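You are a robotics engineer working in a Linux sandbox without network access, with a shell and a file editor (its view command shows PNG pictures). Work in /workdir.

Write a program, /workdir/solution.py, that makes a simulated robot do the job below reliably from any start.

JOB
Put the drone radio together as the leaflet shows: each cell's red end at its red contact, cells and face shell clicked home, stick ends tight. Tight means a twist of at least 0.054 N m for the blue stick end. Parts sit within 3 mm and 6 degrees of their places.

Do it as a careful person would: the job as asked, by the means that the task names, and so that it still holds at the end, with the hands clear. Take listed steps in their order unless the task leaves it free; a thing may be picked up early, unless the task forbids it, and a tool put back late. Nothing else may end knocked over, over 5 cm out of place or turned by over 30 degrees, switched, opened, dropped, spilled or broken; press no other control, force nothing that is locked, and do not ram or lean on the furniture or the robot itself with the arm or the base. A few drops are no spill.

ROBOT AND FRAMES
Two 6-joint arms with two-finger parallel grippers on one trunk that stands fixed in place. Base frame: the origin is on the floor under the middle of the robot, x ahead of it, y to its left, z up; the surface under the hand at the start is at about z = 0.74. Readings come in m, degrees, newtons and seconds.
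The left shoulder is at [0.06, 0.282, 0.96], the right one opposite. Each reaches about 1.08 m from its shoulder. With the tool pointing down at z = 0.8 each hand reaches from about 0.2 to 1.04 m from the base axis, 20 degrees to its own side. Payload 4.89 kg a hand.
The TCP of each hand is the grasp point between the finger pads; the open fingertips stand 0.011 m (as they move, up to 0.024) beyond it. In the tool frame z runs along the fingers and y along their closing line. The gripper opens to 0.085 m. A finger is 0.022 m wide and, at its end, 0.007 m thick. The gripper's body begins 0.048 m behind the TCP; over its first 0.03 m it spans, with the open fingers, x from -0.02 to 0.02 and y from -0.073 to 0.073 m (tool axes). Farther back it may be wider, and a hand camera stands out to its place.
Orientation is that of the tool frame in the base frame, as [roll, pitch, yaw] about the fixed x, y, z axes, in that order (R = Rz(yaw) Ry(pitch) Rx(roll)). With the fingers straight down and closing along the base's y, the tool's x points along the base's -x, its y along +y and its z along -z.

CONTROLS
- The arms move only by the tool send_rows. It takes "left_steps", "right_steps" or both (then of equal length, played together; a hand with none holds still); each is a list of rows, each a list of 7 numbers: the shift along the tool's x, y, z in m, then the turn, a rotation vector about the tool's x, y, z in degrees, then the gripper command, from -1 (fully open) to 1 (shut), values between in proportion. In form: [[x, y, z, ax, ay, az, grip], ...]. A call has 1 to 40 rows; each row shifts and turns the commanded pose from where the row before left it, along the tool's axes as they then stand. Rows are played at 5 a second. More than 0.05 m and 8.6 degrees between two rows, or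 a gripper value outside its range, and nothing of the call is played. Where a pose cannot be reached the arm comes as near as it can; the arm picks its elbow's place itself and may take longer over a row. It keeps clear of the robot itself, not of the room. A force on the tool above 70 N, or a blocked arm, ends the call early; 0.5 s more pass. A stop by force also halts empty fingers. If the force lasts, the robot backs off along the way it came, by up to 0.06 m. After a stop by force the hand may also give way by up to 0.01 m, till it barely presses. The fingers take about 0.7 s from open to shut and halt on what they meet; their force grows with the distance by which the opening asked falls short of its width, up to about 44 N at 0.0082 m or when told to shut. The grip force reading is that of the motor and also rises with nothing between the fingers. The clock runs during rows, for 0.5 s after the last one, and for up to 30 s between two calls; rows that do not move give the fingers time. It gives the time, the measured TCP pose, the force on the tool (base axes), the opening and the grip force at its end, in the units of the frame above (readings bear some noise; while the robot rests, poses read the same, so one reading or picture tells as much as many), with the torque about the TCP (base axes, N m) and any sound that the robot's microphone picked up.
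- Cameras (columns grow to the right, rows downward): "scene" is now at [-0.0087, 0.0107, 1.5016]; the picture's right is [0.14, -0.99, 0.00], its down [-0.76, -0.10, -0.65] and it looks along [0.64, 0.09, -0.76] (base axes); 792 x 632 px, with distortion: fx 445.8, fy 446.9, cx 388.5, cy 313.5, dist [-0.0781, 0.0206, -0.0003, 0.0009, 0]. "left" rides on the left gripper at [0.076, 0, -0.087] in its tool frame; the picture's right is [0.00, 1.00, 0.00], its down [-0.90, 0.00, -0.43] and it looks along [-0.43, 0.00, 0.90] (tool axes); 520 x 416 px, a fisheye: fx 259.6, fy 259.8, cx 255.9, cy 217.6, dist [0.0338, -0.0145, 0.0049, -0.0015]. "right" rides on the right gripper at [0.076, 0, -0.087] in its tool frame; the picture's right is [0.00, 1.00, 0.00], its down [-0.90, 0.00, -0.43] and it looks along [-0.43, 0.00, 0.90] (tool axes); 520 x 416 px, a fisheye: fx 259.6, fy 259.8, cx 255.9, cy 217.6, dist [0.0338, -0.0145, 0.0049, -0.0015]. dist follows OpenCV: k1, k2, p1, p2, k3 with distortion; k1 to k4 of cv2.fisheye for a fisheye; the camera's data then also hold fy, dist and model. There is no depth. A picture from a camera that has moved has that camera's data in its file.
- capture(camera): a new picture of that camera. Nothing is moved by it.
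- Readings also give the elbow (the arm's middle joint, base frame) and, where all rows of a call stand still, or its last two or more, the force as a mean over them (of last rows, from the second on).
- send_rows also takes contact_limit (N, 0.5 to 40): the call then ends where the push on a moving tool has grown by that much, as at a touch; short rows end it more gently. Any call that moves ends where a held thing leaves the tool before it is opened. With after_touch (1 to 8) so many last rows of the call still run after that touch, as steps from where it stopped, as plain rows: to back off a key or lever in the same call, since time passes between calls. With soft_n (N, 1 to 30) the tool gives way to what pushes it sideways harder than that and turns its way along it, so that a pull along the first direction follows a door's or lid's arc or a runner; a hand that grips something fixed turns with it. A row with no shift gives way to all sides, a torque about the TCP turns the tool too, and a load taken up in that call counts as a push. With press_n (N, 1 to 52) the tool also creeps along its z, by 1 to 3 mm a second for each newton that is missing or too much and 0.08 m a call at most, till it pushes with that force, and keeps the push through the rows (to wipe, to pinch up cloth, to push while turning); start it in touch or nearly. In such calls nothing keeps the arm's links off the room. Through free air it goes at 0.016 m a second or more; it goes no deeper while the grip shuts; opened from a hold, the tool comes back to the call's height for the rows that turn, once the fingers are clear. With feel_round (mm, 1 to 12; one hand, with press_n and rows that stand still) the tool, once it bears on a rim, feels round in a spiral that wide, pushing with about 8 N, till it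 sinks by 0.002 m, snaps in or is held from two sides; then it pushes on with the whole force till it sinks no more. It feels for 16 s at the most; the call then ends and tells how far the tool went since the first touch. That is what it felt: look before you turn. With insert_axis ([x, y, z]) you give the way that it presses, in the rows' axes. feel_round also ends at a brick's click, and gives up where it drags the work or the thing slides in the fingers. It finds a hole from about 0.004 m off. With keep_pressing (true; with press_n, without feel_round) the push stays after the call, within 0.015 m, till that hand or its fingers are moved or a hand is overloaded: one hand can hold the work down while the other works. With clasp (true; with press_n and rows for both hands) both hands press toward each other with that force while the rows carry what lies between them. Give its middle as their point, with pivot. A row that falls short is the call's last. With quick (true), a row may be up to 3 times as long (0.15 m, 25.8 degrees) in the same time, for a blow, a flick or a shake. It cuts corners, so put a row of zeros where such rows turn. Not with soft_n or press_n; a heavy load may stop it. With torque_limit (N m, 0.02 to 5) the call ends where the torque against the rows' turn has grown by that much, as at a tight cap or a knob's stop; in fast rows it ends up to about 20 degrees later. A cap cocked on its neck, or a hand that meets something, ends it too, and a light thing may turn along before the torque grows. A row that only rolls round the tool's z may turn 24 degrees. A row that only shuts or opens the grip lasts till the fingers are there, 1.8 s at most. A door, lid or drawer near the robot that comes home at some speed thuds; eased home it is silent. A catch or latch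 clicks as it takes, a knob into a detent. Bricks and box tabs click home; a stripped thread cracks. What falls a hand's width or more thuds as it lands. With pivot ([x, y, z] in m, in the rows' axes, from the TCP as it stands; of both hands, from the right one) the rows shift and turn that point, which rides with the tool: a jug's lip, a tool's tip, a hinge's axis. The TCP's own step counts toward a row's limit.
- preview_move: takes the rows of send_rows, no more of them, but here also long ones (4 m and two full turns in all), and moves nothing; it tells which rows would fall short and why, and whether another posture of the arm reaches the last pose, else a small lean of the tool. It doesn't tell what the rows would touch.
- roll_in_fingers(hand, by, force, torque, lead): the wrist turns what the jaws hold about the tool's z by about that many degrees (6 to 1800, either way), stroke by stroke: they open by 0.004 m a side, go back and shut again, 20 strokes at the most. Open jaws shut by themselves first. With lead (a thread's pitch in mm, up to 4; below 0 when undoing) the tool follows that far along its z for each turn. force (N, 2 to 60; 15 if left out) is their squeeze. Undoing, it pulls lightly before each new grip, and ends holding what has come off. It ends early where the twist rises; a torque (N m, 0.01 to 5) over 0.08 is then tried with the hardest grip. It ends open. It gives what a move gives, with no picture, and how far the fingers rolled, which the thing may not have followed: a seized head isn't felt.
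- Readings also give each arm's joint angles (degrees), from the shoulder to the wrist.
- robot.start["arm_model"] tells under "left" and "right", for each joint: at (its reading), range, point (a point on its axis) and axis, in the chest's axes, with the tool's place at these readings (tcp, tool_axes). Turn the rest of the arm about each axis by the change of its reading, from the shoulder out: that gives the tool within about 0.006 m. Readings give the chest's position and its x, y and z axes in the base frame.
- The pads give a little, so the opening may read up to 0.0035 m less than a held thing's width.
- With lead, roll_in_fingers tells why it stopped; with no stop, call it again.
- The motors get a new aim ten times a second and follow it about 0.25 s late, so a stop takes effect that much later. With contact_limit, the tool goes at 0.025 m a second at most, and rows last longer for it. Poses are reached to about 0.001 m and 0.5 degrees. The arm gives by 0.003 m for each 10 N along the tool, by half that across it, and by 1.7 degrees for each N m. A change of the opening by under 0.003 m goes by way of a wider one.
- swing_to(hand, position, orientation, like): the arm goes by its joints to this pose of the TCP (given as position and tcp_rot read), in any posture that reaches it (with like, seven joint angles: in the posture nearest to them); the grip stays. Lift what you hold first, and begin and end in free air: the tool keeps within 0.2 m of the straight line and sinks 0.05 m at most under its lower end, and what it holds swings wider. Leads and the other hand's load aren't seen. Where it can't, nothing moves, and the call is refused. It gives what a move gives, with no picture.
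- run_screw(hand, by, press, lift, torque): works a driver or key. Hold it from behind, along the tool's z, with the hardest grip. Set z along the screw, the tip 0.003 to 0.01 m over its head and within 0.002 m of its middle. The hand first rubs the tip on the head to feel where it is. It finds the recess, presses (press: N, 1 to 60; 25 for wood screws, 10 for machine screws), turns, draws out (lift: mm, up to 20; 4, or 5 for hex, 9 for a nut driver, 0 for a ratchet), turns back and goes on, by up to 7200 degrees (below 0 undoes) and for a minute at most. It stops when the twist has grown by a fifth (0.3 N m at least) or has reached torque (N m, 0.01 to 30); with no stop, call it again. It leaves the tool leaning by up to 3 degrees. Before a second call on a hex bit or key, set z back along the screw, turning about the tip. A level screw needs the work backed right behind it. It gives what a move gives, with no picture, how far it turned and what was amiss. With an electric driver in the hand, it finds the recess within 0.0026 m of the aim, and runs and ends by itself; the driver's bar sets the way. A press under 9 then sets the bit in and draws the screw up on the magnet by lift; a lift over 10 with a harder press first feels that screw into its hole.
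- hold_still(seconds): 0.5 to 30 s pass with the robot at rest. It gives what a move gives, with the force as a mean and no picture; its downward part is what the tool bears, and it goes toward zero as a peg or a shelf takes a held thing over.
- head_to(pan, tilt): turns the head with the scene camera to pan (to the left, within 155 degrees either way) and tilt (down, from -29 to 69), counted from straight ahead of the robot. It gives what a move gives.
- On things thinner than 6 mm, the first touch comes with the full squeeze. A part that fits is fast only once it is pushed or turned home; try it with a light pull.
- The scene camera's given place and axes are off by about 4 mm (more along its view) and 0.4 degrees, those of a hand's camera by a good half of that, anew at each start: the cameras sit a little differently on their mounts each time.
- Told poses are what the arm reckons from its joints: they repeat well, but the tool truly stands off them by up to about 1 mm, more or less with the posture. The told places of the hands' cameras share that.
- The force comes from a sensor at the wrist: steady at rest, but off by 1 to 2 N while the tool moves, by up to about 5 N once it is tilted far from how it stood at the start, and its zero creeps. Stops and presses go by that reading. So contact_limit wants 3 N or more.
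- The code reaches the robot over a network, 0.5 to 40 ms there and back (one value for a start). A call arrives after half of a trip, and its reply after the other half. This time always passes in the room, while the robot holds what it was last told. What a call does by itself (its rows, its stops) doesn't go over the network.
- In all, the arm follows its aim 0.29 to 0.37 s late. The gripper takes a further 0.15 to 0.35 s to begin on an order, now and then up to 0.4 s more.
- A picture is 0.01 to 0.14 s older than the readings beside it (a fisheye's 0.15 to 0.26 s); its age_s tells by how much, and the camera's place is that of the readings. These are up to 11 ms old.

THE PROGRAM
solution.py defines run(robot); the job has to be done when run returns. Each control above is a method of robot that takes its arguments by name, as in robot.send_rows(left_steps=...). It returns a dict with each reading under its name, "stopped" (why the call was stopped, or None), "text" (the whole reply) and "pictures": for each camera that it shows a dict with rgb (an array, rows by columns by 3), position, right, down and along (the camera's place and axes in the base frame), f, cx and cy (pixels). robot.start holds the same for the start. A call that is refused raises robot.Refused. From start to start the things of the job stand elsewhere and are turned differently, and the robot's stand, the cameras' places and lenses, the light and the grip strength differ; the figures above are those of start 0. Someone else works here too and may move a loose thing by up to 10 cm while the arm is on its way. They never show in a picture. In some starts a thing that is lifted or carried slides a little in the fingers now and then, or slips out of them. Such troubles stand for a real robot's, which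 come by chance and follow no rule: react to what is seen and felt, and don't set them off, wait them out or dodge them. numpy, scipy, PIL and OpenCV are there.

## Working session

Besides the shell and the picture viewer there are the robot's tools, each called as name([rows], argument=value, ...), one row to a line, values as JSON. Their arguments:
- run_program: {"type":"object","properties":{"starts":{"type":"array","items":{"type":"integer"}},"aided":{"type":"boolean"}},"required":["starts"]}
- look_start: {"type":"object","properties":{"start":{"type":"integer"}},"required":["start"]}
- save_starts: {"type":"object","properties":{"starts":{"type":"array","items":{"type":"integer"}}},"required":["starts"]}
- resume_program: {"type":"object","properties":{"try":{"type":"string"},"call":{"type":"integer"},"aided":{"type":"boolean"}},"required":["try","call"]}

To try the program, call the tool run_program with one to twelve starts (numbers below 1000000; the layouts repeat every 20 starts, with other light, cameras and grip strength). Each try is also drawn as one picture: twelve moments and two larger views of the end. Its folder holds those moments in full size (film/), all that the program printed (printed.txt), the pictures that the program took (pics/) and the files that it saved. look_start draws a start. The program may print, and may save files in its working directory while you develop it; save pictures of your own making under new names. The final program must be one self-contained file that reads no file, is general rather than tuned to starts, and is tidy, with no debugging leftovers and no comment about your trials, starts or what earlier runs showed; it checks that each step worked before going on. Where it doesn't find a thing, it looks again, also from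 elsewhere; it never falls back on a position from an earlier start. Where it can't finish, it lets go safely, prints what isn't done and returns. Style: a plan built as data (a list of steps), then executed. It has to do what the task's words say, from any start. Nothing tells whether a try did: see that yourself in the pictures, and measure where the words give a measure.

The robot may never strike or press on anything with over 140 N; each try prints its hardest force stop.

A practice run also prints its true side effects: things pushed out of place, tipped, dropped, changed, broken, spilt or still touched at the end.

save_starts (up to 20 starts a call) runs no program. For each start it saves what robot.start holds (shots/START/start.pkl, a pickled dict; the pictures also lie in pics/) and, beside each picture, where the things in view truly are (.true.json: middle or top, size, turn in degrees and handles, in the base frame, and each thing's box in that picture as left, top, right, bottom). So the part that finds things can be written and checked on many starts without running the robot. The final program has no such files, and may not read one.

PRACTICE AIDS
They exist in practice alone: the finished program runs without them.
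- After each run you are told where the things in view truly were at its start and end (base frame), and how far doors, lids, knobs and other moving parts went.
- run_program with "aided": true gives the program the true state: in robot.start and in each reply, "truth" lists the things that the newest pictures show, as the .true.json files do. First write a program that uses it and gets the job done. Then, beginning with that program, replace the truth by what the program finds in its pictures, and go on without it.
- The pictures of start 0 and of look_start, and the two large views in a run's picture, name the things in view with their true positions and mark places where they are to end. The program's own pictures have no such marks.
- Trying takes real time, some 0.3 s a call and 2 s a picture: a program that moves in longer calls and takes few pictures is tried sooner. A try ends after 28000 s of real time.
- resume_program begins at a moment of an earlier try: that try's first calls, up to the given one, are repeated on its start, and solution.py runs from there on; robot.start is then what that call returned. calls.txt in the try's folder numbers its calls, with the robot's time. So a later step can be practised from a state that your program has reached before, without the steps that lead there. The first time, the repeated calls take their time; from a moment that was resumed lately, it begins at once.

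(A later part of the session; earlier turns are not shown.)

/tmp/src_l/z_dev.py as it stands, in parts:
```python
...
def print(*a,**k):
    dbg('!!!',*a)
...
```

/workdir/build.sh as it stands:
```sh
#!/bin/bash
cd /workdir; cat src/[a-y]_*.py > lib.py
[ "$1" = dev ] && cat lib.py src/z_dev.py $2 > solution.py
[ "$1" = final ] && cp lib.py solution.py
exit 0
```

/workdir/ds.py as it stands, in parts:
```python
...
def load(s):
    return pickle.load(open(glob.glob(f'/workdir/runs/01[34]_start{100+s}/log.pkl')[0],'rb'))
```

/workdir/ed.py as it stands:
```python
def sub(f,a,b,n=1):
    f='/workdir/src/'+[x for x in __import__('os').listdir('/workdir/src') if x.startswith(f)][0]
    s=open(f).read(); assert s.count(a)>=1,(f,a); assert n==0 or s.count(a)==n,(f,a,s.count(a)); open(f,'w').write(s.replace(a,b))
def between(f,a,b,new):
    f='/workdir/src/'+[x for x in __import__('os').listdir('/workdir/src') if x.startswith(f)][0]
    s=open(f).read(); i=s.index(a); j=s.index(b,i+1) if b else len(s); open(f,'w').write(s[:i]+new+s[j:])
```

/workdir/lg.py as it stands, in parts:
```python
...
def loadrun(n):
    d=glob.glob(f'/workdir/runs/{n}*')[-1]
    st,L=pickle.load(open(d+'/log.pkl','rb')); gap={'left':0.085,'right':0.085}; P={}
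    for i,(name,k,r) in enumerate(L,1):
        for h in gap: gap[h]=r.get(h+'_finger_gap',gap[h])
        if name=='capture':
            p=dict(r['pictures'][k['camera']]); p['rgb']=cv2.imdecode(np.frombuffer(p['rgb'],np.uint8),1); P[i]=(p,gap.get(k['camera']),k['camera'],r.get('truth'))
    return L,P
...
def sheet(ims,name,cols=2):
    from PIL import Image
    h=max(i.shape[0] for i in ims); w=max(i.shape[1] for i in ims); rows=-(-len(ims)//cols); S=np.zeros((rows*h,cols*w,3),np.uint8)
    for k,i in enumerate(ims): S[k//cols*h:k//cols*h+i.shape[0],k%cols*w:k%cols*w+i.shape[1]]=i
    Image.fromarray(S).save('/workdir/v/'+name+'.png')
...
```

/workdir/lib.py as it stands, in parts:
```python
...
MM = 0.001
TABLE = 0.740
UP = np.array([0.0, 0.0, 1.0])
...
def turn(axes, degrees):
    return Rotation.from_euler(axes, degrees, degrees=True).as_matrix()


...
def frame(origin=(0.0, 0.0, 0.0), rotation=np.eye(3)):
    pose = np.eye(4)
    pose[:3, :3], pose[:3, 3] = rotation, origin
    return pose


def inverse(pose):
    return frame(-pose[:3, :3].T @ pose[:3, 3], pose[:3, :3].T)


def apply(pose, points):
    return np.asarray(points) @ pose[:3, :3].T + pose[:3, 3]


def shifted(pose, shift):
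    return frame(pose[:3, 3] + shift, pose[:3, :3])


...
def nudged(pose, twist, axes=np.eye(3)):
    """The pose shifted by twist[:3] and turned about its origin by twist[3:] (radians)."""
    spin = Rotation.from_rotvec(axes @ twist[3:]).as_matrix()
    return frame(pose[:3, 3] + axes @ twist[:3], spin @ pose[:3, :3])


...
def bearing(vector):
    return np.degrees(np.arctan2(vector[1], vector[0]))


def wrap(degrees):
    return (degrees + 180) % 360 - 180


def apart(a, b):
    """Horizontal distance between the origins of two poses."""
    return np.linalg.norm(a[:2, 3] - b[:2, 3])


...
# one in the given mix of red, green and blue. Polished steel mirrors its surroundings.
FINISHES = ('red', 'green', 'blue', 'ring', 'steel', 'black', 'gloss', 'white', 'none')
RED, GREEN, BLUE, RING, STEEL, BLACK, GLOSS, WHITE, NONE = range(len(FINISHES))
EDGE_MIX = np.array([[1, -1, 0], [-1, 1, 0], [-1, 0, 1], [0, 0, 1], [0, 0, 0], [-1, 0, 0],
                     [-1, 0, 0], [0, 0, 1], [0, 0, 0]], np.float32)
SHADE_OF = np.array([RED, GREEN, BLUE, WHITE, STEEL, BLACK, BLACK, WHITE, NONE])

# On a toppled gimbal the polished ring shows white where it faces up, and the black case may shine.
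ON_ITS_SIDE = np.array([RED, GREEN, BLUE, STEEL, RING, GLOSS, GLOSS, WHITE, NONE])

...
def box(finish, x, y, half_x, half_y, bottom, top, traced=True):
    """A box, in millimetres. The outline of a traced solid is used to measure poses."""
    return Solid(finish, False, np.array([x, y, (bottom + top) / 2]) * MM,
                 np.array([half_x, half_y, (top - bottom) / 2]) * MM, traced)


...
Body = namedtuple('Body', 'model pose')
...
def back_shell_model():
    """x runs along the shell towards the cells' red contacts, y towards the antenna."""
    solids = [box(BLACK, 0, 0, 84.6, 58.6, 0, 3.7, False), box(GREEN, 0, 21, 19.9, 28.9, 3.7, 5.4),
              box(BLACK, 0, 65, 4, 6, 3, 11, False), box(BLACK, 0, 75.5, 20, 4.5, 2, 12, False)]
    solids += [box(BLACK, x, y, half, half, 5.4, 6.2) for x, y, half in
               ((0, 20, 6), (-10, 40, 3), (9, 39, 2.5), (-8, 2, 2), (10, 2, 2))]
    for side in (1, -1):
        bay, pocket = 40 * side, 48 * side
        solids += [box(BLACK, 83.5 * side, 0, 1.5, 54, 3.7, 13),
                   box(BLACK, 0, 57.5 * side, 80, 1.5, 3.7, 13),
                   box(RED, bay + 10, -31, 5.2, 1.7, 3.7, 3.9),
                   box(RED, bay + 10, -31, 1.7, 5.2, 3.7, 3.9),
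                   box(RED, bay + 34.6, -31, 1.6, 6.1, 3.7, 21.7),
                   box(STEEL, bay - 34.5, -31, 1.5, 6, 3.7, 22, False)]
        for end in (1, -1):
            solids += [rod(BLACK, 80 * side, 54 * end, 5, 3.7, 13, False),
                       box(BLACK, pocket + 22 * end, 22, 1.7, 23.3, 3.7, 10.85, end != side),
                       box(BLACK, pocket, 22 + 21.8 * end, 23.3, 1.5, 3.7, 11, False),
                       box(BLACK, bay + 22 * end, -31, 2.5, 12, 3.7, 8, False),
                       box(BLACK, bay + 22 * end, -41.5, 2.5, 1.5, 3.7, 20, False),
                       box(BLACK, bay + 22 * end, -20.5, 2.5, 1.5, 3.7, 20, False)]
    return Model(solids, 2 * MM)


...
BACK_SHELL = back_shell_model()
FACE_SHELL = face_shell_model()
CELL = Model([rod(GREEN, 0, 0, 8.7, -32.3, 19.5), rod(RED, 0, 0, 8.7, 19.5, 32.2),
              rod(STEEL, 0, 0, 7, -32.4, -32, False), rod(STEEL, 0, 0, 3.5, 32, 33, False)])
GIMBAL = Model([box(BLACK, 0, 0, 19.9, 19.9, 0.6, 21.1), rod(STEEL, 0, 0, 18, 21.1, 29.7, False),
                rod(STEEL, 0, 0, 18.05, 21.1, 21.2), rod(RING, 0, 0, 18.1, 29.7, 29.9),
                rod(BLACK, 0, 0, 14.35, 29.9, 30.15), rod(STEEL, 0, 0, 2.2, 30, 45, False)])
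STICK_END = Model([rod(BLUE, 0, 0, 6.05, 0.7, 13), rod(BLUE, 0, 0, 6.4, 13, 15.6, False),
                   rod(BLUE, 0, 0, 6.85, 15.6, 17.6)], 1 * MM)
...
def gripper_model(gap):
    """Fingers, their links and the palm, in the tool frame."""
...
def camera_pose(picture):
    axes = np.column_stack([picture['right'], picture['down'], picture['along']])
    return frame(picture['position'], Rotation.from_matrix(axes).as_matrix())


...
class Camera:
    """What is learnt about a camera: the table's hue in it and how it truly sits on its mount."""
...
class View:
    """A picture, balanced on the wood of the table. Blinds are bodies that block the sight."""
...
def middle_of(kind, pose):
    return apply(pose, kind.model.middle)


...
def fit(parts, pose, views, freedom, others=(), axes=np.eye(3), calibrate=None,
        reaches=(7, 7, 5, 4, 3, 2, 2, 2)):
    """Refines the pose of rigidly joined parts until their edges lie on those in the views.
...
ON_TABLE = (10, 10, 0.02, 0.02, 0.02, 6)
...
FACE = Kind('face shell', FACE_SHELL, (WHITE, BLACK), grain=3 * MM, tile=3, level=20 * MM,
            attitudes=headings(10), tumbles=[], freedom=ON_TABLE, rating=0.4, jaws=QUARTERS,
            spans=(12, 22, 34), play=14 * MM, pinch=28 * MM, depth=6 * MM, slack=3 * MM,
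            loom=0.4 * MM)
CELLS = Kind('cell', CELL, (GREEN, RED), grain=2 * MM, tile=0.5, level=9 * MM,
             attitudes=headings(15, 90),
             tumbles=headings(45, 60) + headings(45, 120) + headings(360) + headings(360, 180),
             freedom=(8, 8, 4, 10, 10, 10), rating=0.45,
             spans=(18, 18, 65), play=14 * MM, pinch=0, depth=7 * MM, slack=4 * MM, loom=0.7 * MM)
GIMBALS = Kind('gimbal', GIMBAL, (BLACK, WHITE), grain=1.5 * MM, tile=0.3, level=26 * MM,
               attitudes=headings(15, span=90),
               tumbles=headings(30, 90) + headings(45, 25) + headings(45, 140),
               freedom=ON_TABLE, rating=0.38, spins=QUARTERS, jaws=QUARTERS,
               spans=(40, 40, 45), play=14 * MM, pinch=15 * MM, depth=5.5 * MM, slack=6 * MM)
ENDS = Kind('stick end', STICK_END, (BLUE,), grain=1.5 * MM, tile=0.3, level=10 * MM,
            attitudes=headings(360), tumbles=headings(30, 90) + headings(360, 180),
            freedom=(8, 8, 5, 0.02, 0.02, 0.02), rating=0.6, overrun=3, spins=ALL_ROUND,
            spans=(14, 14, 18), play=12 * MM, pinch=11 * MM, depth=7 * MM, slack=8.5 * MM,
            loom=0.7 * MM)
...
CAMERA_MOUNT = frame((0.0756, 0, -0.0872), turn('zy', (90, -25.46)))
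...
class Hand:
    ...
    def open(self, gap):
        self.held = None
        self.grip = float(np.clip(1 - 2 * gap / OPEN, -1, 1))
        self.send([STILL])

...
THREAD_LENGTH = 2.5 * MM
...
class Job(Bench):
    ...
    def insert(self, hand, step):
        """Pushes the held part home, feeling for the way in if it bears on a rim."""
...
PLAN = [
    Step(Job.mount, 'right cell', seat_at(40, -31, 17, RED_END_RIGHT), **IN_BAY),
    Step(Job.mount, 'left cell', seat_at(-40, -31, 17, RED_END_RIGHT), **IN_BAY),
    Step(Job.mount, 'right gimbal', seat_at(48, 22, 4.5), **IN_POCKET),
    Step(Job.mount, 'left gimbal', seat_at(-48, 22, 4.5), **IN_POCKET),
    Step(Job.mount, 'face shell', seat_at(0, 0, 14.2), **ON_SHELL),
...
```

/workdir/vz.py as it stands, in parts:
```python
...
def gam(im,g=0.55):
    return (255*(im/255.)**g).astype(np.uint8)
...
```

View /workdir/v/a.png

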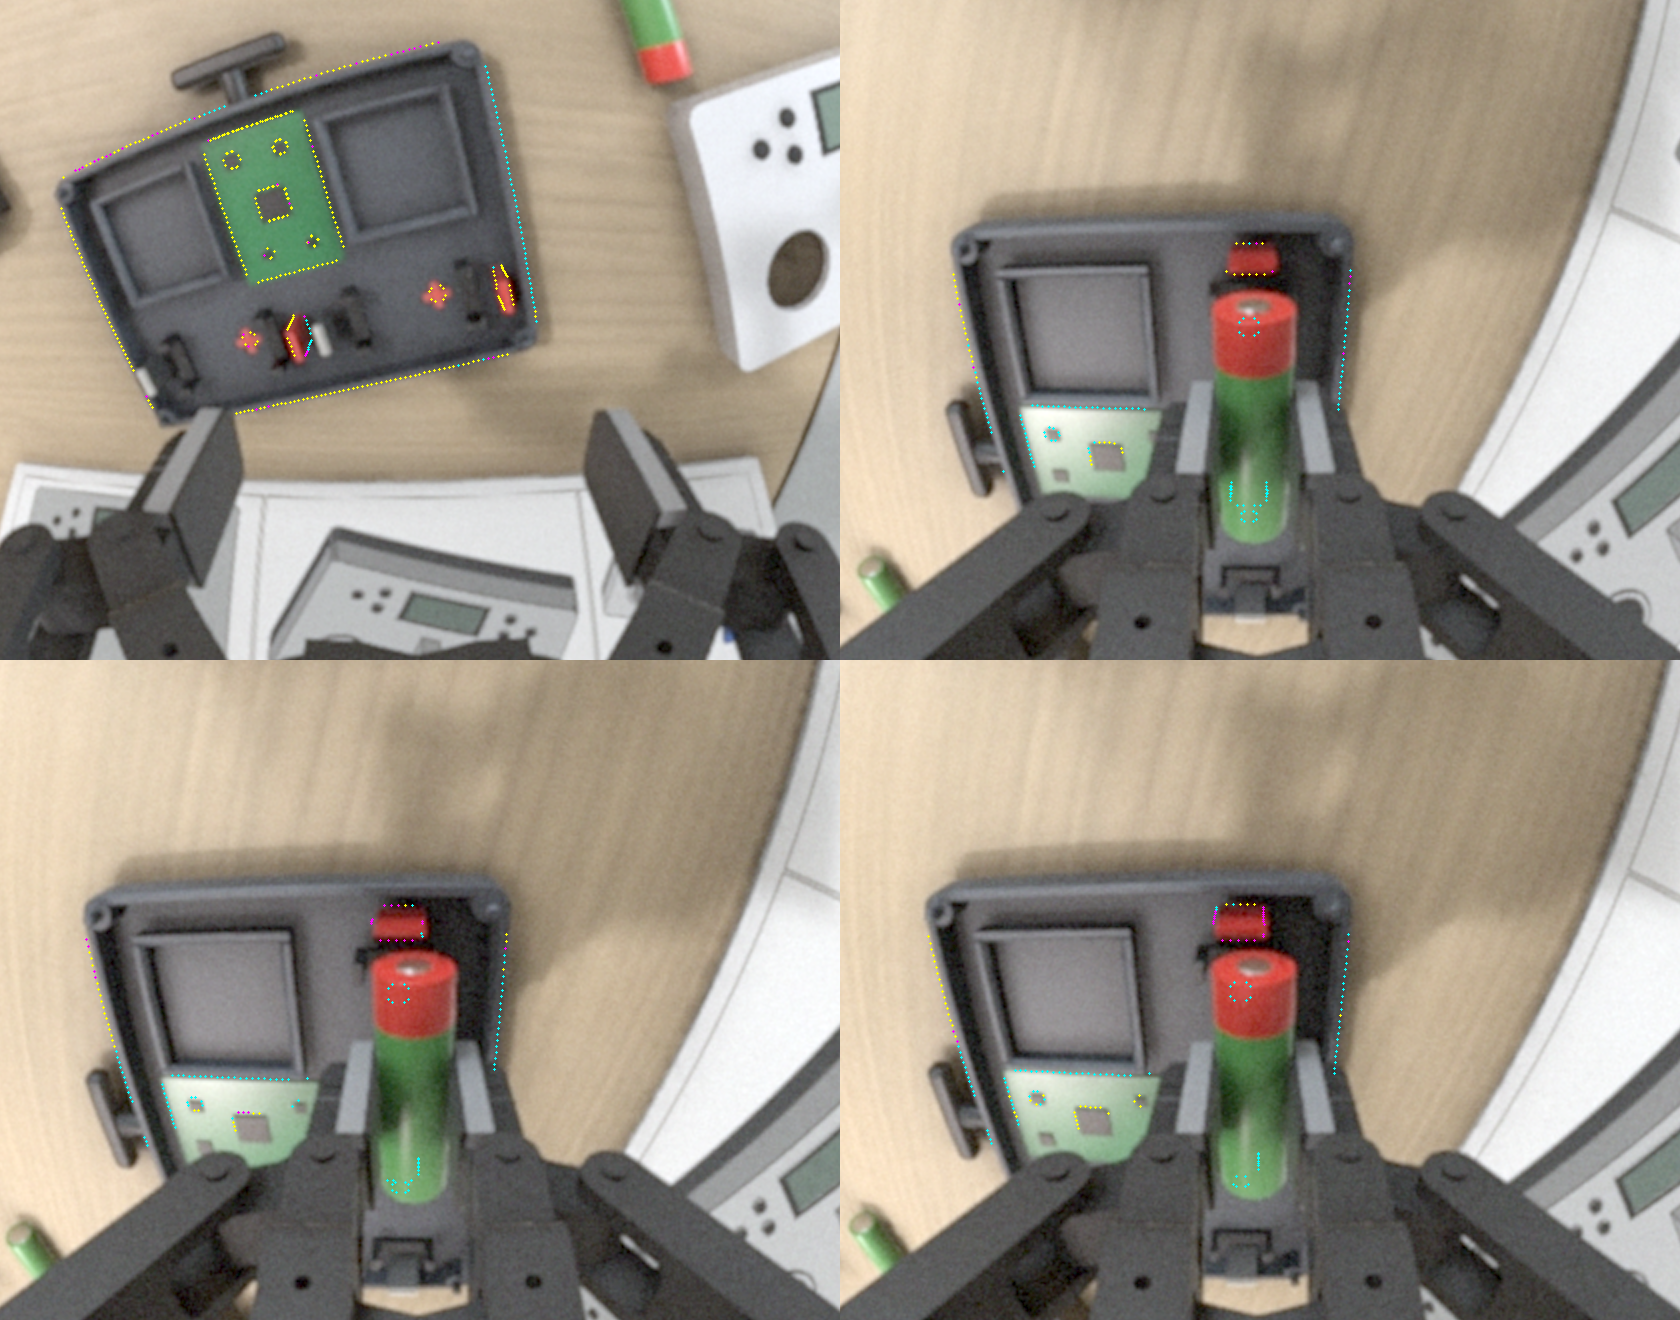

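```bash
cd /workdir; cat > /tmp/q2.py <<'E'
import glob,re,numpy as np,collections
rows=[]
for f in sorted(glob.glob('/workdir/runs/0[2-4]*/out.txt')):
    run=f.split('/')[3]
    for l in open(f):
        m=re.match(r'\s+fit measure_radio back (\d) \[.*?\] \[.*?\] d \[(.*?)\] ([\d.]+)deg q([\d.]+)',l)
        if m: rows.append((run,int(m[1]),np.linalg.norm([float(x) for x in m[2].split(',')]),float(m[3]),float(m[4])))
for n in (1,2):
    R=[r for r in rows if r[1]==n]; print(n,len(R),'starts',len({r[0] for r in R}))
    print(' q pct',np.percentile([r[4] for r in R],[0.5,1,2,5,10,25,50,90]).round(2),' d pct',np.percentile([r[2] for r in R],[50,75,90,95,99]).round(1))
by=collections.defaultdict(list)
for r in rows:
    if r[1]==1: by[r[0]].append(r)
for k,v in by.items():
    lo=[r for r in v if r[4]<0.55 or r[2]>2]
    if lo: print(k,len(v),' '.join(f'{r[2]:.1f}/{r[4]:.2f}' for r in lo[:10]))
E
python /tmp/q2.py; ls runs | wc -l; du -sh runs
```

```text
1 2114 starts 173
 q pct [0.06 0.09 0.35 0.62 0.74 0.83 0.89 1.  ]  d pct [0.3 0.4 0.7 1.4 6.2]
2 3399 starts 177
 q pct [0.   0.01 0.04 0.11 0.24 0.67 0.85 0.99]  d pct [0.4 0.8 1.9 3.3 6.2]
024_start130 3 10.4/0.10
024_start133 13 6.6/0.92
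024_start135 11 2.3/0.03 1.1/0.04 4.3/0.06 4.5/0.05 0.0/0.05 4.2/0.05 4.3/0.05 4.6/0.03 4.8/0.06
024_start147 9 3.2/0.82
025_start137 6 3.0/0.74 3.2/0.43 1.9/0.02 6.4/0.06 7.3/0.08
025_start154 17 3.2/0.75 4.9/0.74 3.3/0.85
027_start207 14 5.6/0.09
027_start212 13 4.8/0.89
027_start213 27 8.5/0.26 2.3/0.61 5.6/0.34 6.2/0.35 2.4/0.65 7.9/0.05 6.8/0.83 5.0/0.84 3.5/0.85 4.2/0.86
027_start214 14 4.8/0.29
027_start216 13 1.7/0.49 0.0/0.47
028_start213 16 4.4/0.86 6.3/0.21
028_start217 14 6.9/0.31
029_start236 13 0.4/0.46
029_start239 16 2.5/0.94
030_start244 15 0.4/0.53
033_start300 14 8.3/0.04
033_start301 14 7.1/0.18
033_start306 18 3.4/0.10 2.6/0.99
033_start308 14 4.2/0.09
033_start312 13 3.4/0.87
033_start314 14 4.1/0.22
033_start318 14 3.3/0.08
039_start523 8 0.4/0.53
039_start536 8 0.3/0.54
040_start522 15 15.2/0.90
040_start527 11 3.9/0.80
040_start530 14 2.0/0.07
040_start533 13 5.7/0.83 2.2/0.87
040_start534 14 2.9/0.35
040_start540 14 4.7/0.85 9.7/0.25
041_start539 6 5.9/0.60 5.7/0.73
041_start554 14 4.1/0.06
041_start559 14 5.8/0.09 2.5/1.00
042_start544 14 3.5/0.87 2.1/0.09
042_start545 14 13.7/0.15
043_start549 16 8.3/0.08
043_start550 12 2.8/0.86 4.7/0.18
043_start552 10 11.2/0.36
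043_start553 16 12.6/0.07
043_start555 12 1.4/0.07
043_start556 18 2.2/0.28 3.1/0.49 0.4/0.32 3.3/0.46 0.4/0.45 3.4/0.52 0.7/0.46
043_start557 14 3.9/0.16
044_start543 11 0.9/0.51
044_start560 13 12.1/0.98
044_start563 12 9.0/0.09
044_start566 15 2.1/0.73
045_start569 14 6.6/0.06
045_start574 14 6.1/0.13
045_start576 25 3.4/0.47 0.9/0.45 2.9/0.41 3.9/0.47 0.5/0.37 3.4/0.44 3.2/0.47 1.4/0.38 3.8/0.49 1.2/0.43
252
15G	runs
```

```bash
cd /workdir; for r in 02{4,5,6,7,8,9} 03{0,1,2,3,4,5,6,7,8,9} 04{0,1,2,3,4,5}; do n=$(ls -d runs/${r}_* 2>/dev/null | wc -l); a=$(grep -l '^   T ' runs/${r}_*/out.txt 2>/dev/null | wc -l); echo -n "$r:$n/$a "; done; echo; python - <<'E'
import sys; sys.path.insert(0,'/workdir')
from lg import *
L,P=loadrun('045_start576')
for t in P[113][3]: print(t)
E
grep -n 'bring' runs/045_start576/out.txt | grep capture | head -40 | cut -c1-80
```

```text
024:6/6 025:10/10 026:12/12 027:10/10 028:10/10 029:12/12 030:12/12 031:1/0 032:1/0 033:10/10 034:10/0 035:12/12 036:10/0 037:10/0 038:3/3 039:12/12 040:10/10 041:4/4 042:8/8 043:10/10 044:12/12 045:12/12 
{'name': 'radio back shell', 'centre': [0.674, 0.152, 0.751], 'size': [0.17, 0.139, 0.022], 'yaw': 104.0, 'tilt': 0, 'foot_top_z': [0.74, 0.762]}
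{'name': 'stick gimbal', 'centre': [0.464, -0.047, 0.762], 'size': [0.04, 0.04, 0.045], 'yaw': -87.0, 'tilt': 0, 'foot_top_z': [0.74, 0.785]}
{'name': 'stick gimbal', 'centre': [0.65, -0.004, 0.762], 'size': [0.04, 0.04, 0.045], 'yaw': -152.0, 'tilt': 0, 'foot_top_z': [0.74, 0.785]}
{'name': 'lithium cell', 'centre': [0.705, 0.202, 0.784], 'size': [0.065, 0.018, 0.018], 'yaw': 105.0, 'tilt': 56, 'foot_top_z': [0.771, 0.797]}
{'name': 'lithium cell', 'centre': [0.55, -0.002, 0.749], 'size': [0.065, 0.018, 0.018], 'yaw': -73.0, 'tilt': 0, 'foot_top_z': [0.74, 0.758]}
{'name': 'radio face shell', 'centre': [0.642, 0.399, 0.757], 'size': [0.17, 0.118, 0.034], 'yaw': -65.0, 'tilt': 0, 'foot_top_z': [0.74, 0.774]}
{'name': 'blue stick end', 'centre': [0.689, -0.181, 0.749], 'size': [0.014, 0.014, 0.018], 'yaw': 162.0, 'tilt': 0, 'foot_top_z': [0.74, 0.758]}
{'name': 'blue stick end', 'centre': [0.727, -0.048, 0.749], 'size': [0.014, 0.014, 0.018], 'yaw': -63.0, 'tilt': 0, 'foot_top_z': [0.74, 0.758]}
{'name': 'radio leaflet', 'centre': [0.894, 0.182, 0.873], 'size': [0.42, 0.193, 0.265], 'yaw': -89.0, 'tilt': 0, 'foot_top_z': [0.74, 1.005]}
{'name': 'cell rest', 'centre': [0.482, 0.11, 0.749], 'size': [0.18, 0.028, 0.017], 'yaw': -91.0, 'tilt': 0, 'foot_top_z': [0.74, 0.757]}
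{'name': 'peg block', 'centre': [0.62, -0.085, 0.747], 'size': [0.028, 0.08, 0.015], 'yaw': -90.0, 'tilt': 0, 'foot_top_z': [0.74, 0.755]}
{'name': 'purple spacer', 'centre': [0.688, 0.561, 0.763], 'size': [0.011, 0.011, 0.03], 'yaw': -90.0, 'tilt': 0, 'foot_top_z': [0.748, 0.778]}
{'name': 'purple spacer', 'centre': [0.638, 0.561, 0.763], 'size': [0.011, 0.011, 0.03], 'yaw': -90.0, 'tilt': 0, 'foot_top_z': [0.748, 0.778]}
{'name': 'purple spacer', 'centre': [0.588, 0.561, 0.763], 'size': [0.011, 0.011, 0.03], 'yaw': -90.0, 'tilt': 0, 'foot_top_z': [0.748, 0.778]}
{'name': 'peg board', 'centre': [0.638, 0.585, 0.747], 'size': [0.084, 0.24, 0.014], 'yaw': -90.0, 'tilt': 0, 'foot_top_z': [0.74, 0.754]}
{'name': 'purple spacer', 'centre': [0.538, 0.561, 0.763], 'size': [0.011, 0.011, 0.03], 'yaw': -90.0, 'tilt': 0, 'foot_top_z': [0.748, 0.778]}
188:#113 capture left look<look_from<bring
193:#115 capture left look<look_from<bring
229:#136 capture left look<look_from<bring
295:#175 capture left look<look_from<bring
300:#177 capture left look<look_from<bring
336:#198 capture left look<look_from<bring
372:#219 capture left look<look_from<bring
377:#221 capture left look<look_from<bring
413:#242 capture left look<look_from<bring
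418:#244 capture left look<look_from<bring
454:#265 capture left look<look_from<bring
490:#286 capture left look<look_from<bring
526:#307 capture left look<look_from<bring
531:#309 capture left look<look_from<bring
685:#396 capture left look<look_from<bring
690:#398 capture left look<look_from<bring
769:#440 capture left look<look_from<bring
774:#442 capture left look<look_from<bring
873:#502 capture left look<look_from<bring
878:#504 capture left look<look_from<bring
975:#557 capture left look<look_from<bring
980:#559 capture left look<look_from<bring
1052:#601 capture left look<look_from<bring
1057:#603 capture left look<look_from<bring
1257:#717 capture left look<look_from<bring
1263:#719 capture left look<look_from<bring
```

```bash
mkdir -p /tmp/rc; cd /workdir; cat > /tmp/mkrc.py <<'E'
import sys; sys.path.insert(0,'/workdir')
import glob,re,pickle,numpy as np
from multiprocessing import Pool
def one(d):
    txt=open(d+'/out.txt').read().split('\n')
    if not any(l.startswith('   T ') for l in txt): return
    try: st,L=pickle.load(open(d+'/log.pkl','rb'))
    except Exception: return
    who={int(m[1]):m[3] for l in txt if (m:=re.match(r'#(\d+) capture (left) (\S+)',l))}
    gap=0.085; P={}
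    for i,(name,k,r) in enumerate(L,1):
        gap=r.get('left_finger_gap',gap)
        if i in who: P[i]=(r['pictures']['left'],gap,r.get('truth'))
    cal=[i for i in who if who[i].endswith('calibrate')][:4]
    first=min(who)
    bring=[i for i in who if who[i].endswith('bring') or 'bring' in who[i]]
    # two-view measures
    two=[]; last=[]
    for l in txt:
        if (m:=re.match(r'#(\d+) capture left',l)): last=(last+[int(m[1])])[-2:]
        if re.match(r'\s+fit measure_radio back 2',l) and tuple(last) not in two: two.append(tuple(last))
    keep={first,*cal,*bring[:26],*[i for p in two[:14] for i in p]}
    pickle.dump(dict(first=first,cal=cal,bring=bring[:26],two=two[:14],P={i:P[i] for i in keep}),open('/tmp/rc/'+d.split('/')[-1]+'.pkl','wb'))
ds=[d for r in '029 030 033 035 039 040 042 043 044 045'.split() for d in sorted(glob.glob(f'/workdir/runs/{r}_*'))]
with Pool(2) as p: p.map(one,ds)
E
time python /tmp/mkrc.py; ls /tmp/rc | wc -l; du -sh /tmp/rc; df -h /tmp | tail -1
```

```text
110
1.3G	/tmp/rc
/dev/vda        252G   18G   64G  23% /
real	0m8.358s
user	0m5.508s
sys	0m4.908s
```

```bash
cd /workdir; cat > /tmp/evr.py <<'E'
import sys,importlib; sys.path.insert(0,'/workdir'); sys.path.insert(0,'/tmp')
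import os; os.environ['OMP_NUM_THREADS']='1'; os.environ['OPENBLAS_NUM_THREADS']='1'
import glob,pickle,numpy as np,cv2
cv2.setNumThreads(1)
from multiprocessing import Pool
M=importlib.import_module(sys.argv[1]); globals().update({k:v for k,v in vars(M).items() if not k.startswith('__')})
I=np.eye(4)
def view(e,cam):
    p=dict(e[0]); p['rgb']=cv2.imdecode(np.frombuffer(p['rgb'],np.uint8),1)
    tool=camera_pose(p)@inverse(CAMERA_MOUNT); v=View(p,cam,[Body(gripper_model(e[1]),tool)]); v.tool=tool; return v
def shell(tr):
    return next((t for t in tr or [] if t['name']=='radio back shell'),None)
def tpose(t):
    R=turn('z',t['yaw']); c=np.array(t['centre']); return frame([*(c-R@[0,0.0105,0])[:2],TABLE],R)
NM={'lithium cell':CELLS,'stick gimbal':GIMBALS,'radio face shell':FACE,'blue stick end':ENDS}
def state(tr,R,tool=None):
    mounted={'back':(BACK_SHELL,I)}; held=[]; stray=False
    for t in tr:
        k=NM.get(t['name'])
        if not k: continue
        c=np.array(t['centre']); steps=[s for s in PLAN if s.kind is k]
        s=min(steps,key=lambda s:np.linalg.norm(middle_of(k,R@s.seat)-c)); d=c-middle_of(k,R@s.seat)
        if np.linalg.norm(d)<4.5e-3: mounted[s.name]=(k.model,shifted(s.seat,-UP*THREAD_LENGTH) if k is ENDS and d[2]<-0.001 else s.seat)
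        elif tool is not None and np.linalg.norm((c-tool[:3,3]))<0.045 and c[2]>0.765: held.append(Body(k.model,shifted(R@s.seat,d)))
        elif np.all(np.abs(apply(inverse(R),c)[:2])<[0.095,0.07]): stray=True
    return mounted,held,stray
def err(a,b): return (*(b[:3,:3].T@(a-b)[:3,3]/MM)[:2],wrap(bearing(a[:3,0])-bearing(b[:3,0])))
def one(f):
    D=pickle.load(open(f,'rb')); P=D['P']; cam=Camera(); view(P[D['first']],cam); out=[]; name=f.split('/')[-1][:-4]
    t0=shell(P[D['cal'][-1]][2]); T=tpose(t0)
    R,q=fit([(BACK_SHELL,I)],T,[view(P[i],cam) for i in D['cal']],ON_TABLE,calibrate=cam,reaches=(9,9,7,5,4,3,2,2,2))
    out.append((name,'cal',0,q,*err(R,T),0,0)); rng=np.random.default_rng(1)
    for ids in [(i,) for i in D['bring']]+D['two']:
        tr=list({(t['name'],tuple(t['centre'])):t for i in ids for t in P[i][2] or []}.values()); t=shell(tr)
        if not t or np.linalg.norm(np.subtract(t['centre'],t0['centre']))>0.0005 or t['yaw']!=t0['yaw']: continue
        V=[view(P[i],cam) for i in ids]; m,h,stray=state(tr,R,V[0].tool if len(ids)==1 else None)
        if stray or (len(ids)==1 and len(h)!=1): continue
        kind='two' if len(ids)==2 else {id(CELL):'cell',id(GIMBAL):'gimbal',id(FACE_SHELL):'face',id(STICK_END):'end'}[id(h[0].model)]
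        if kind=='face' and apart(h[0].pose,R)<0.05: continue
        if kind=='two': kind+='F' if 'face shell' in m else ''
        a=rng.uniform(0,360); u=turn('z',a)[:,0]
        r=fit(m.values(),R,V,ON_TABLE,h)
        r2=fit(m.values(),nudged(R,np.r_[u*3*MM,0,0,np.radians(rng.normal(0,1.5))]),V,ON_TABLE,h)
        r3=fit(m.values(),nudged(R,np.r_[u*rng.uniform(8,40)*MM,0,0,np.radians(rng.normal(0,6))]),V,ON_TABLE,h) if len(ids)==1 else r
        out.append((name,kind,ids[0],r.quality,*err(r.pose,R),np.linalg.norm(err(r2.pose,R)[:2]),r3.quality*(np.linalg.norm(err(r3.pose,R)[:2])>2)))
    return out
if __name__=='__main__':
    fs=sorted(glob.glob('/tmp/rc/'+(sys.argv[2] if len(sys.argv)>2 else '')+'*.pkl'))
    with Pool(2) as p: rows=sum(p.map(one,fs,chunksize=1),[])
    pickle.dump(rows,open(f'/tmp/evr_{sys.argv[1]}.pkl','wb'))
    for k in ('cal','cell','gimbal','face','end','two','twoF'):
        A=np.array([r[3:] for r in rows if r[1]==k])
        if not len(A): continue
        e=np.hypot(A[:,1],A[:,2])
        print(f"{k:7s}n{len(A):4d} q",np.percentile(A[:,0],[0,1,5,50]).round(2),'mean',A[:,1:4].mean(0).round(2),'e50/95/99/max',np.percentile(e,[50,95,99,100]).round(2),'yaw95',np.percentile(abs(A[:,3]),[95,100]).round(2),'off3>1.2mm %.3f'%np.mean(A[:,4]>1.2),'false q>.45 %.3f max %.2f'%(np.mean(A[:,5]>0.45),A[:,5].max()))
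    for r in sorted([r for r in rows if r[1]!='cal' and (r[3]<0.55 or np.hypot(r[4],r[5])>1.3)])[:40]: print(r[:3],np.round(r[3:],2))
E
cp lib.py /tmp/lib0.py; time python /tmp/evr.py lib0
```

```text
cal    n 110 q [0.79 0.8  0.81 0.89] mean [-0.04  0.04 -0.02] e50/95/99/max [0.61 1.37 1.74 1.92] yaw95 [0.57 0.76] off3>1.2mm 0.000 false q>.45 0.000 max 0.00
cell   n 229 q [0.3  0.35 0.47 0.86] mean [-0.1  -0.18  0.08] e50/95/99/max [0.43 3.46 4.16 4.32] yaw95 [0.33 2.11] off3>1.2mm 0.070 false q>.45 0.035 max 0.59
gimbal n  36 q [0.81 0.81 0.81 0.88] mean [-0.05  0.02  0.06] e50/95/99/max [0.48 0.9  0.96 0.98] yaw95 [0.48 0.57] off3>1.2mm 0.000 false q>.45 0.000 max 0.41
face   n  10 q [0.74 0.74 0.78 0.87] mean [ 0.57 -0.07  0.02] e50/95/99/max [0.88 1.4  1.53 1.57] yaw95 [0.5  0.57] off3>1.2mm 0.100 false q>.45 0.100 max 0.48
end    n  18 q [0.98 0.98 0.98 1.  ] mean [ 0.42 -0.22  0.16] e50/95/99/max [0.67 1.36 1.46 1.48] yaw95 [0.58 0.6 ] off3>1.2mm 0.111 false q>.45 0.000 max 0.37
two    n 171 q [0.75 0.8  0.82 0.88] mean [-0.    0.09 -0.  ] e50/95/99/max [0.4  0.81 1.02 1.19] yaw95 [0.35 0.6 ] off3>1.2mm 0.000 false q>.45 0.000 max 0.00
twoF   n  20 q [0.96 0.96 0.96 1.  ] mean [ 0.44 -0.15  0.08] e50/95/99/max [0.59 0.96 1.07 1.1 ] yaw95 [0.71 0.78] off3>1.2mm 0.000 false q>.45 0.000 max 0.00
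('029_start236', 'cell', 71) [ 0.46 -0.27  0.02 -0.22  0.21  0.13]
('030_start244', 'cell', 37) [ 0.53 -0.41  0.16 -0.02  0.44  0.08]
('035_start343', 'cell', 37) [ 0.55 -0.58 -0.09 -0.13  0.58  0.08]
('039_start523', 'cell', 39) [ 0.53 -0.08  0.37 -0.04  0.38  0.32]
('044_start551', 'cell', 57) [0.95 0.48 1.22 0.24 1.31 0.45]
('044_start551', 'cell', 59) [0.94 0.34 1.32 0.22 1.36 0.05]
('045_start574', 'end', 364) [ 0.99  0.95 -1.14 -0.51  1.48  0.1 ]
('045_start574', 'end', 366) [ 0.98  0.88 -1.   -0.49  1.34  0.26]
('045_start574', 'face', 301) [ 0.93  0.96 -1.24 -0.33  1.57  0.11]
('045_start576', 'cell', 113) [ 0.47  0.15 -3.89  0.13  4.1   0.15]
('045_start576', 'cell', 115) [ 0.33 -0.35 -3.48  1.81  3.49  0.18]
('045_start576', 'cell', 136) [ 0.41 -0.82 -3.52 -0.04  3.25  0.05]
('045_start576', 'cell', 175) [ 0.47 -0.   -4.31  0.43  4.25  0.23]
('045_start576', 'cell', 177) [ 0.36 -0.26 -3.58  2.11  3.86  0.17]
('045_start576', 'cell', 198) [ 0.3  -0.46 -3.67  2.1   4.12  0.18]
('045_start576', 'cell', 219) [ 0.47 -1.52 -3.41 -0.3   3.72  0.04]
('045_start576', 'cell', 221) [ 0.4  -0.14 -3.53  0.24  3.54  0.06]
('045_start576', 'cell', 242) [ 0.49 -0.16 -4.2   0.51  3.15  0.35]
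('045_start576', 'cell', 244) [ 0.43 -0.97 -3.27 -0.14  3.39  0.12]
('045_start576', 'cell', 265) [ 0.41 -2.25 -3.39 -0.43  4.23  0.07]
('045_start576', 'cell', 286) [ 0.46 -2.52 -3.52 -0.19  3.38  0.05]
('045_start576', 'cell', 307) [ 0.47 -0.26 -3.68  0.14  3.57  0.15]
('045_start576', 'cell', 309) [ 0.35 -0.69 -2.34  1.48  6.15  0.59]
real	5m2.004s
user	7m40.798s
sys	1m28.978s
```

```bash
cd /workdir; cat > /tmp/q3.py <<'E'
import sys; sys.argv=['x','lib0']; sys.path.insert(0,'/tmp'); sys.path.insert(0,'/workdir')
from evr import *
from vz import gam
from lg import sheet
ims=[]
for name,i in (('029_start236',71),('030_start244',37),('035_start343',37),('039_start523',39),('043_start556',None),('044_start551',57)):
    D=pickle.load(open(f'/tmp/rc/{name}.pkl','rb')); P=D['P']; cam=Camera(); view(P[D['first']],cam)
    i=i or D['bring'][2]
    v=view(P[i],cam); im=np.clip(v.image,0,255).astype(np.uint8)
    ims.append(gam(cv2.resize(im[60:360,60:460],None,fx=1.5,fy=1.5,interpolation=cv2.INTER_CUBIC),0.7))
sheet(ims,'a',3)
D=pickle.load(open('/tmp/rc/045_start576.pkl','rb')); P=D['P']; cam=Camera(); view(P[D['first']],cam)
v=view(P[115],cam); im=v.image
print('right wall'); print(im[190:200,290:312].mean(0).round().astype(int).T)
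print('left wall'); print(im[200:203,88:112].mean(0).round().astype(int).T)
print('board'); print(im[252:266,150:175].mean(1).round().astype(int).T)
print('top'); print(im[142:166,180:220].mean(1).round().astype(int).T)
E
python /tmp/q3.py
```

```text
right wall
[[ 9  9  7  8 12 16 20 21 24 28 32 34 36 43 52 56 57 60 63 65 68 73]
 [ 8  8  6  7 11 16 21 21 23 28 32 34 34 39 45 47 48 49 50 54 58 61]
 [ 8  8  7  8 12 16 21 21 25 30 35 34 33 36 38 37 36 36 37 38 42 45]]
left wall
[[211 207 208 203 192 192 189 175 151 115  90  74  50  28  13   8   8   6   3   6   9  10  14  24]
 [182 177 179 175 165 166 164 155 135 103  87  75  51  28  12   8   7   4   0   6  11  11  12  21]
 [145 142 143 138 130 132 134 129 117  95  83  77  53  29  11   6   7   4   2   6   9  10  11  21]]
board
[[ 31  44  59  70  80  88  90 124 185 223 231 228 225 223]
 [ 36  49  64  74  83  89  89 127 193 232 240 237 234 232]
 [ 42  57  73  82  89  93  85 115 178 214 220 215 212 210]]
top
[[149 136 126 120 118 114 108 103  98  93  88  87  84  80  74  65  59  54  53  55  67  79  83  83]
 [128 116 107 102 100  96  91  86  83  78  74  73  70  68  65  59  56  54  54  57  69  83  86  85]
 [ 99  89  82  77  77  74  69  65  63  59  55  55  53  54  55  54  54  54  55  60  75  91  93  91]]
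```

View /workdir/v/a.png

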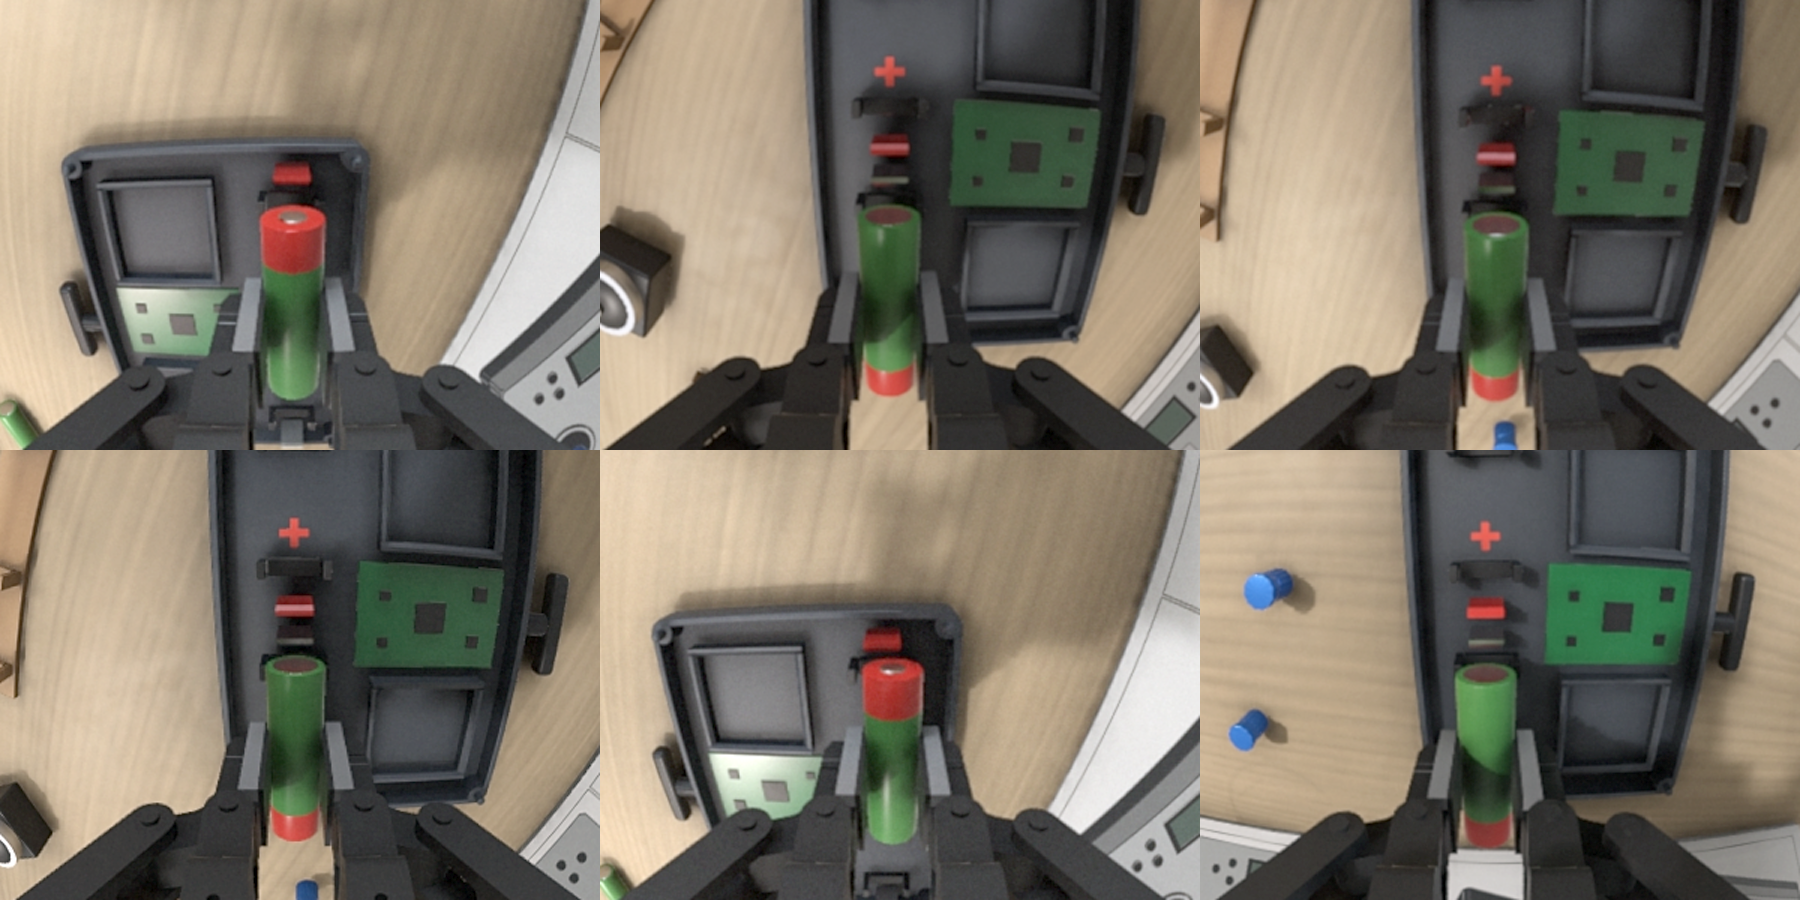

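```bash
cd /workdir; python - <<'E'
s=open('/tmp/evr.py').read()
s=s.replace("for ids in [(i,) for i in D['bring']]+D['two']:","n2=0\n    for ids in sorted([(i,) for i in D['bring']]+D['two']):")
s=s.replace("""        if not t or np.linalg.norm(np.subtract(t['centre'],t0['centre']))>0.0005 or t['yaw']!=t0['yaw']: continue
""","""        if not t: continue
        moved=np.linalg.norm(np.subtract(t['centre'],t0['centre']))>0.0005 or t['yaw']!=t0['yaw']
        if len(ids)==2:
            V=[view(P[i],cam) for i in ids]; m,h,stray=state(tr,tpose(t))
            if stray: continue
            r=fit(m.values(),tpose(t),V,ON_TABLE)
            if r.quality>0.6: R,t0=r.pose,t
            out.append((name,'twoF' if 'face shell' in m else 'two',ids[0],r.quality,*err(r.pose,tpose(t)),0,0)); continue
        if moved or sum(o[1]=='end' for o in out)>=2 and any(x['name']=='radio face shell' and x['centre'][2]>0.768 for x in tr): continue
        n2+=1
        if n2>14: continue
""")
s=s.replace("if len(ids)==1 else r\n","if n2%2 else r\n")
open('/tmp/evr.py','w').write(s)
E
cp -r src /tmp/src_m0
python - <<'E'
from ed import *
sub('b_',"""FINISHES = ('red', 'green', 'blue', 'ring', 'steel', 'black', 'gloss', 'white', 'none')
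RED, GREEN, BLUE, RING, STEEL, BLACK, GLOSS, WHITE, NONE = range(len(FINISHES))
EDGE_MIX = np.array([[1, -1, 0], [-1, 1, 0], [-1, 0, 1], [0, 0, 1], [0, 0, 0], [-1, 0, 0],
                     [-1, 0, 0], [0, 0, 1], [0, 0, 0]], np.float32)
SHADE_OF = np.array([RED, GREEN, BLUE, WHITE, STEEL, BLACK, BLACK, WHITE, NONE])
""","""FINISHES = range(11)
RED, GREEN, BOARD, BLUE, RING, STEEL, WALL, BLACK, GLOSS, WHITE, NONE = FINISHES
EDGE_MIX = np.array([[1, -1, 0], [-1, 1, 0], [-0.5, 1, 0], [-1, 0, 1], [0, 0, 1], [0, 0, 0],
                     [-1.5, 0, 0.9], [-1, 0, 0], [-1, 0, 0], [0, 0, 1], [0, 0, 0]], np.float32)
SHADE_OF = np.array([RED, GREEN, GREEN, BLUE, WHITE, STEEL, BLACK, BLACK, BLACK, WHITE, NONE])
""")
sub('b_',"ON_ITS_SIDE = np.array([RED, GREEN, BLUE, STEEL, RING, GLOSS, GLOSS, WHITE, NONE])","ON_ITS_SIDE = np.array([RED, GREEN, BOARD, BLUE, STEEL, RING, WALL, GLOSS, GLOSS, WHITE, NONE])")
sub('b_',"box(BLACK, 0, 0, 84.6, 58.6, 0, 3.7, False), box(GREEN, 0, 21","box(WALL, 0, 0, 84.6, 58.6, 0, 3.7, False), box(BOARD, 0, 21")
sub('b_',"box(BLACK, 83.5 * side","box(WALL, 83.5 * side")
sub('b_',"box(BLACK, 0, 57.5 * side","box(WALL, 0, 57.5 * side")
E
./build.sh final; cp lib.py /tmp/lib1.py; grep -n 'finish\[0\] == finish\[1\]' lib.py
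(time python /tmp/evr.py lib0 '04[345]') 2>&1 | grep -v '^$\|user\|sys' | awk 'NR<9 || !/576|556/'; (time python /tmp/evr.py lib1 '04[345]') 2>&1 | grep -v '^$\|user\|sys'
```

```text
527:    usable &= (finish[0] == finish[1]) & (finish[2] == finish[3])
cal    n  34 q [0.8  0.8  0.81 0.88] mean [-0.06  0.09 -0.06] e50/95/99/max [0.6  1.23 1.46 1.5 ] yaw95 [0.63 0.76] off3>1.2mm 0.000 false q>.45 0.000 max 0.00
cell   n 112 q [0.32 0.33 0.43 0.87] mean [-0.   -0.63  0.07] e50/95/99/max [0.42 3.38 3.85 3.88] yaw95 [0.43 2.32] off3>1.2mm 0.214 false q>.45 0.062 max 0.61
gimbal n  99 q [0.61 0.62 0.72 0.86] mean [-0.08 -0.1   0.  ] e50/95/99/max [0.31 0.66 0.91 0.96] yaw95 [0.14 0.75] off3>1.2mm 0.010 false q>.45 0.000 max 0.40
face   n  33 q [0.62 0.64 0.69 0.85] mean [-0.03  0.12 -0.  ] e50/95/99/max [0.6  1.17 1.35 1.38] yaw95 [0.72 1.32] off3>1.2mm 0.061 false q>.45 0.000 max 0.28
end    n  43 q [0.97 0.97 0.98 1.  ] mean [ 0.04 -0.07 -0.03] e50/95/99/max [0.25 0.57 0.69 0.7 ] yaw95 [0.26 0.63] off3>1.2mm 0.000 false q>.45 0.023 max 0.61
two    n 280 q [0.66 0.69 0.76 0.86] mean [-0.08  0.12  0.02] e50/95/99/max [0.73 1.47 1.67 1.98] yaw95 [0.87 1.54] off3>1.2mm 0.000 false q>.45 0.000 max 0.00
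twoF   n  52 q [0.94 0.95 0.96 1.  ] mean [-0.16 -0.21 -0.06] e50/95/99/max [0.71 1.33 1.59 1.76] yaw95 [0.71 0.82] off3>1.2mm 0.000 false q>.45 0.000 max 0.00
('043_start550', 'two', 212) [ 0.88 -0.99  0.99  0.3   0.    0.  ]
('043_start555', 'cell', 208) [ 0.78 -1.   -1.42 -1.05  1.73  0.07]
('043_start555', 'cell', 210) [ 0.74 -0.86 -1.5  -1.03  1.73  0.  ]
('043_start555', 'two', 217) [0.69 1.04 1.69 1.22 0.   0.  ]
('043_start555', 'two', 221) [0.67 0.91 1.42 1.06 0.   0.  ]
('043_start555', 'two', 241) [0.66 0.87 1.18 0.6  0.   0.  ]
('044_start551', 'cell', 57) [0.95 0.48 1.22 0.24 1.31 0.45]
('044_start551', 'cell', 59) [0.94 0.34 1.32 0.22 1.36 0.  ]
('044_start551', 'two', 66) [ 0.85  1.07  1.01 -0.5   0.    0.  ]
('044_start551', 'two', 86) [ 0.75  1.33 -0.5  -0.67  0.    0.  ]
('044_start551', 'two', 118) [ 0.77  1.37 -0.21 -0.68  0.    0.  ]
('044_start551', 'two', 154) [ 0.75  1.35 -0.5  -0.64  0.    0.  ]
('044_start551', 'two', 174) [ 0.79  1.19 -0.56 -0.68  0.    0.  ]
('044_start551', 'two', 194) [ 0.76  1.39 -0.41 -0.62  0.    0.  ]
('044_start551', 'two', 214) [ 0.8   1.22 -0.53 -0.67  0.    0.  ]
('044_start551', 'two', 230) [ 0.76  1.33 -0.4  -0.65  0.    0.  ]
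('044_start551', 'two', 270) [ 0.76  1.32 -0.48 -0.63  0.    0.  ]
('044_start558', 'two', 252) [ 0.81 -1.29  0.5  -0.53  0.    0.  ]
('044_start563', 'two', 43) [ 0.84 -1.62  0.65  0.3   0.    0.  ]
('044_start563', 'two', 62) [ 0.85 -1.61  0.39  0.26  0.    0.  ]
('044_start563', 'two', 81) [ 0.84 -1.53  0.63  0.33  0.    0.  ]
('044_start563', 'two', 104) [ 0.87 -1.37  0.55  0.26  0.    0.  ]
('044_start563', 'two', 124) [ 0.91 -1.11  1.23  0.16  0.    0.  ]
('044_start563', 'two', 151) [ 0.9  -1.14  0.92  0.43  0.    0.  ]
('044_start564', 'two', 203) [ 0.88 -1.28 -0.24 -0.35  0.    0.  ]
('044_start566', 'cell', 100) [ 0.59  1.34 -0.04 -0.13  1.34  0.  ]
('044_start566', 'two', 139) [ 0.75  1.4  -0.46 -0.58  0.    0.  ]
('044_start566', 'two', 244) [ 0.75  1.54 -0.63 -0.59  0.    0.  ]
('044_start566', 'two', 267) [ 0.76  1.37  0.15 -0.5   0.    0.  ]
('044_start566', 'twoF', 313) [ 0.99  1.42 -0.03 -0.7   0.    0.  ]
('045_start571', 'two', 86) [ 0.85 -0.57 -1.49  0.17  0.    0.  ]
('045_start571', 'two', 107) [ 0.79 -0.84 -1.2   0.06  0.    0.  ]
('045_start571', 'two', 130) [ 0.77 -1.22 -0.46  0.3   0.    0.  ]
('045_start571', 'two', 218) [ 0.76 -1.39 -0.7   0.46  0.    0.  ]
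real	4m38.033s
Still running in the background as job /tmp/bash_jobs.1000/7d1877f7b54a (pid 17666).
```

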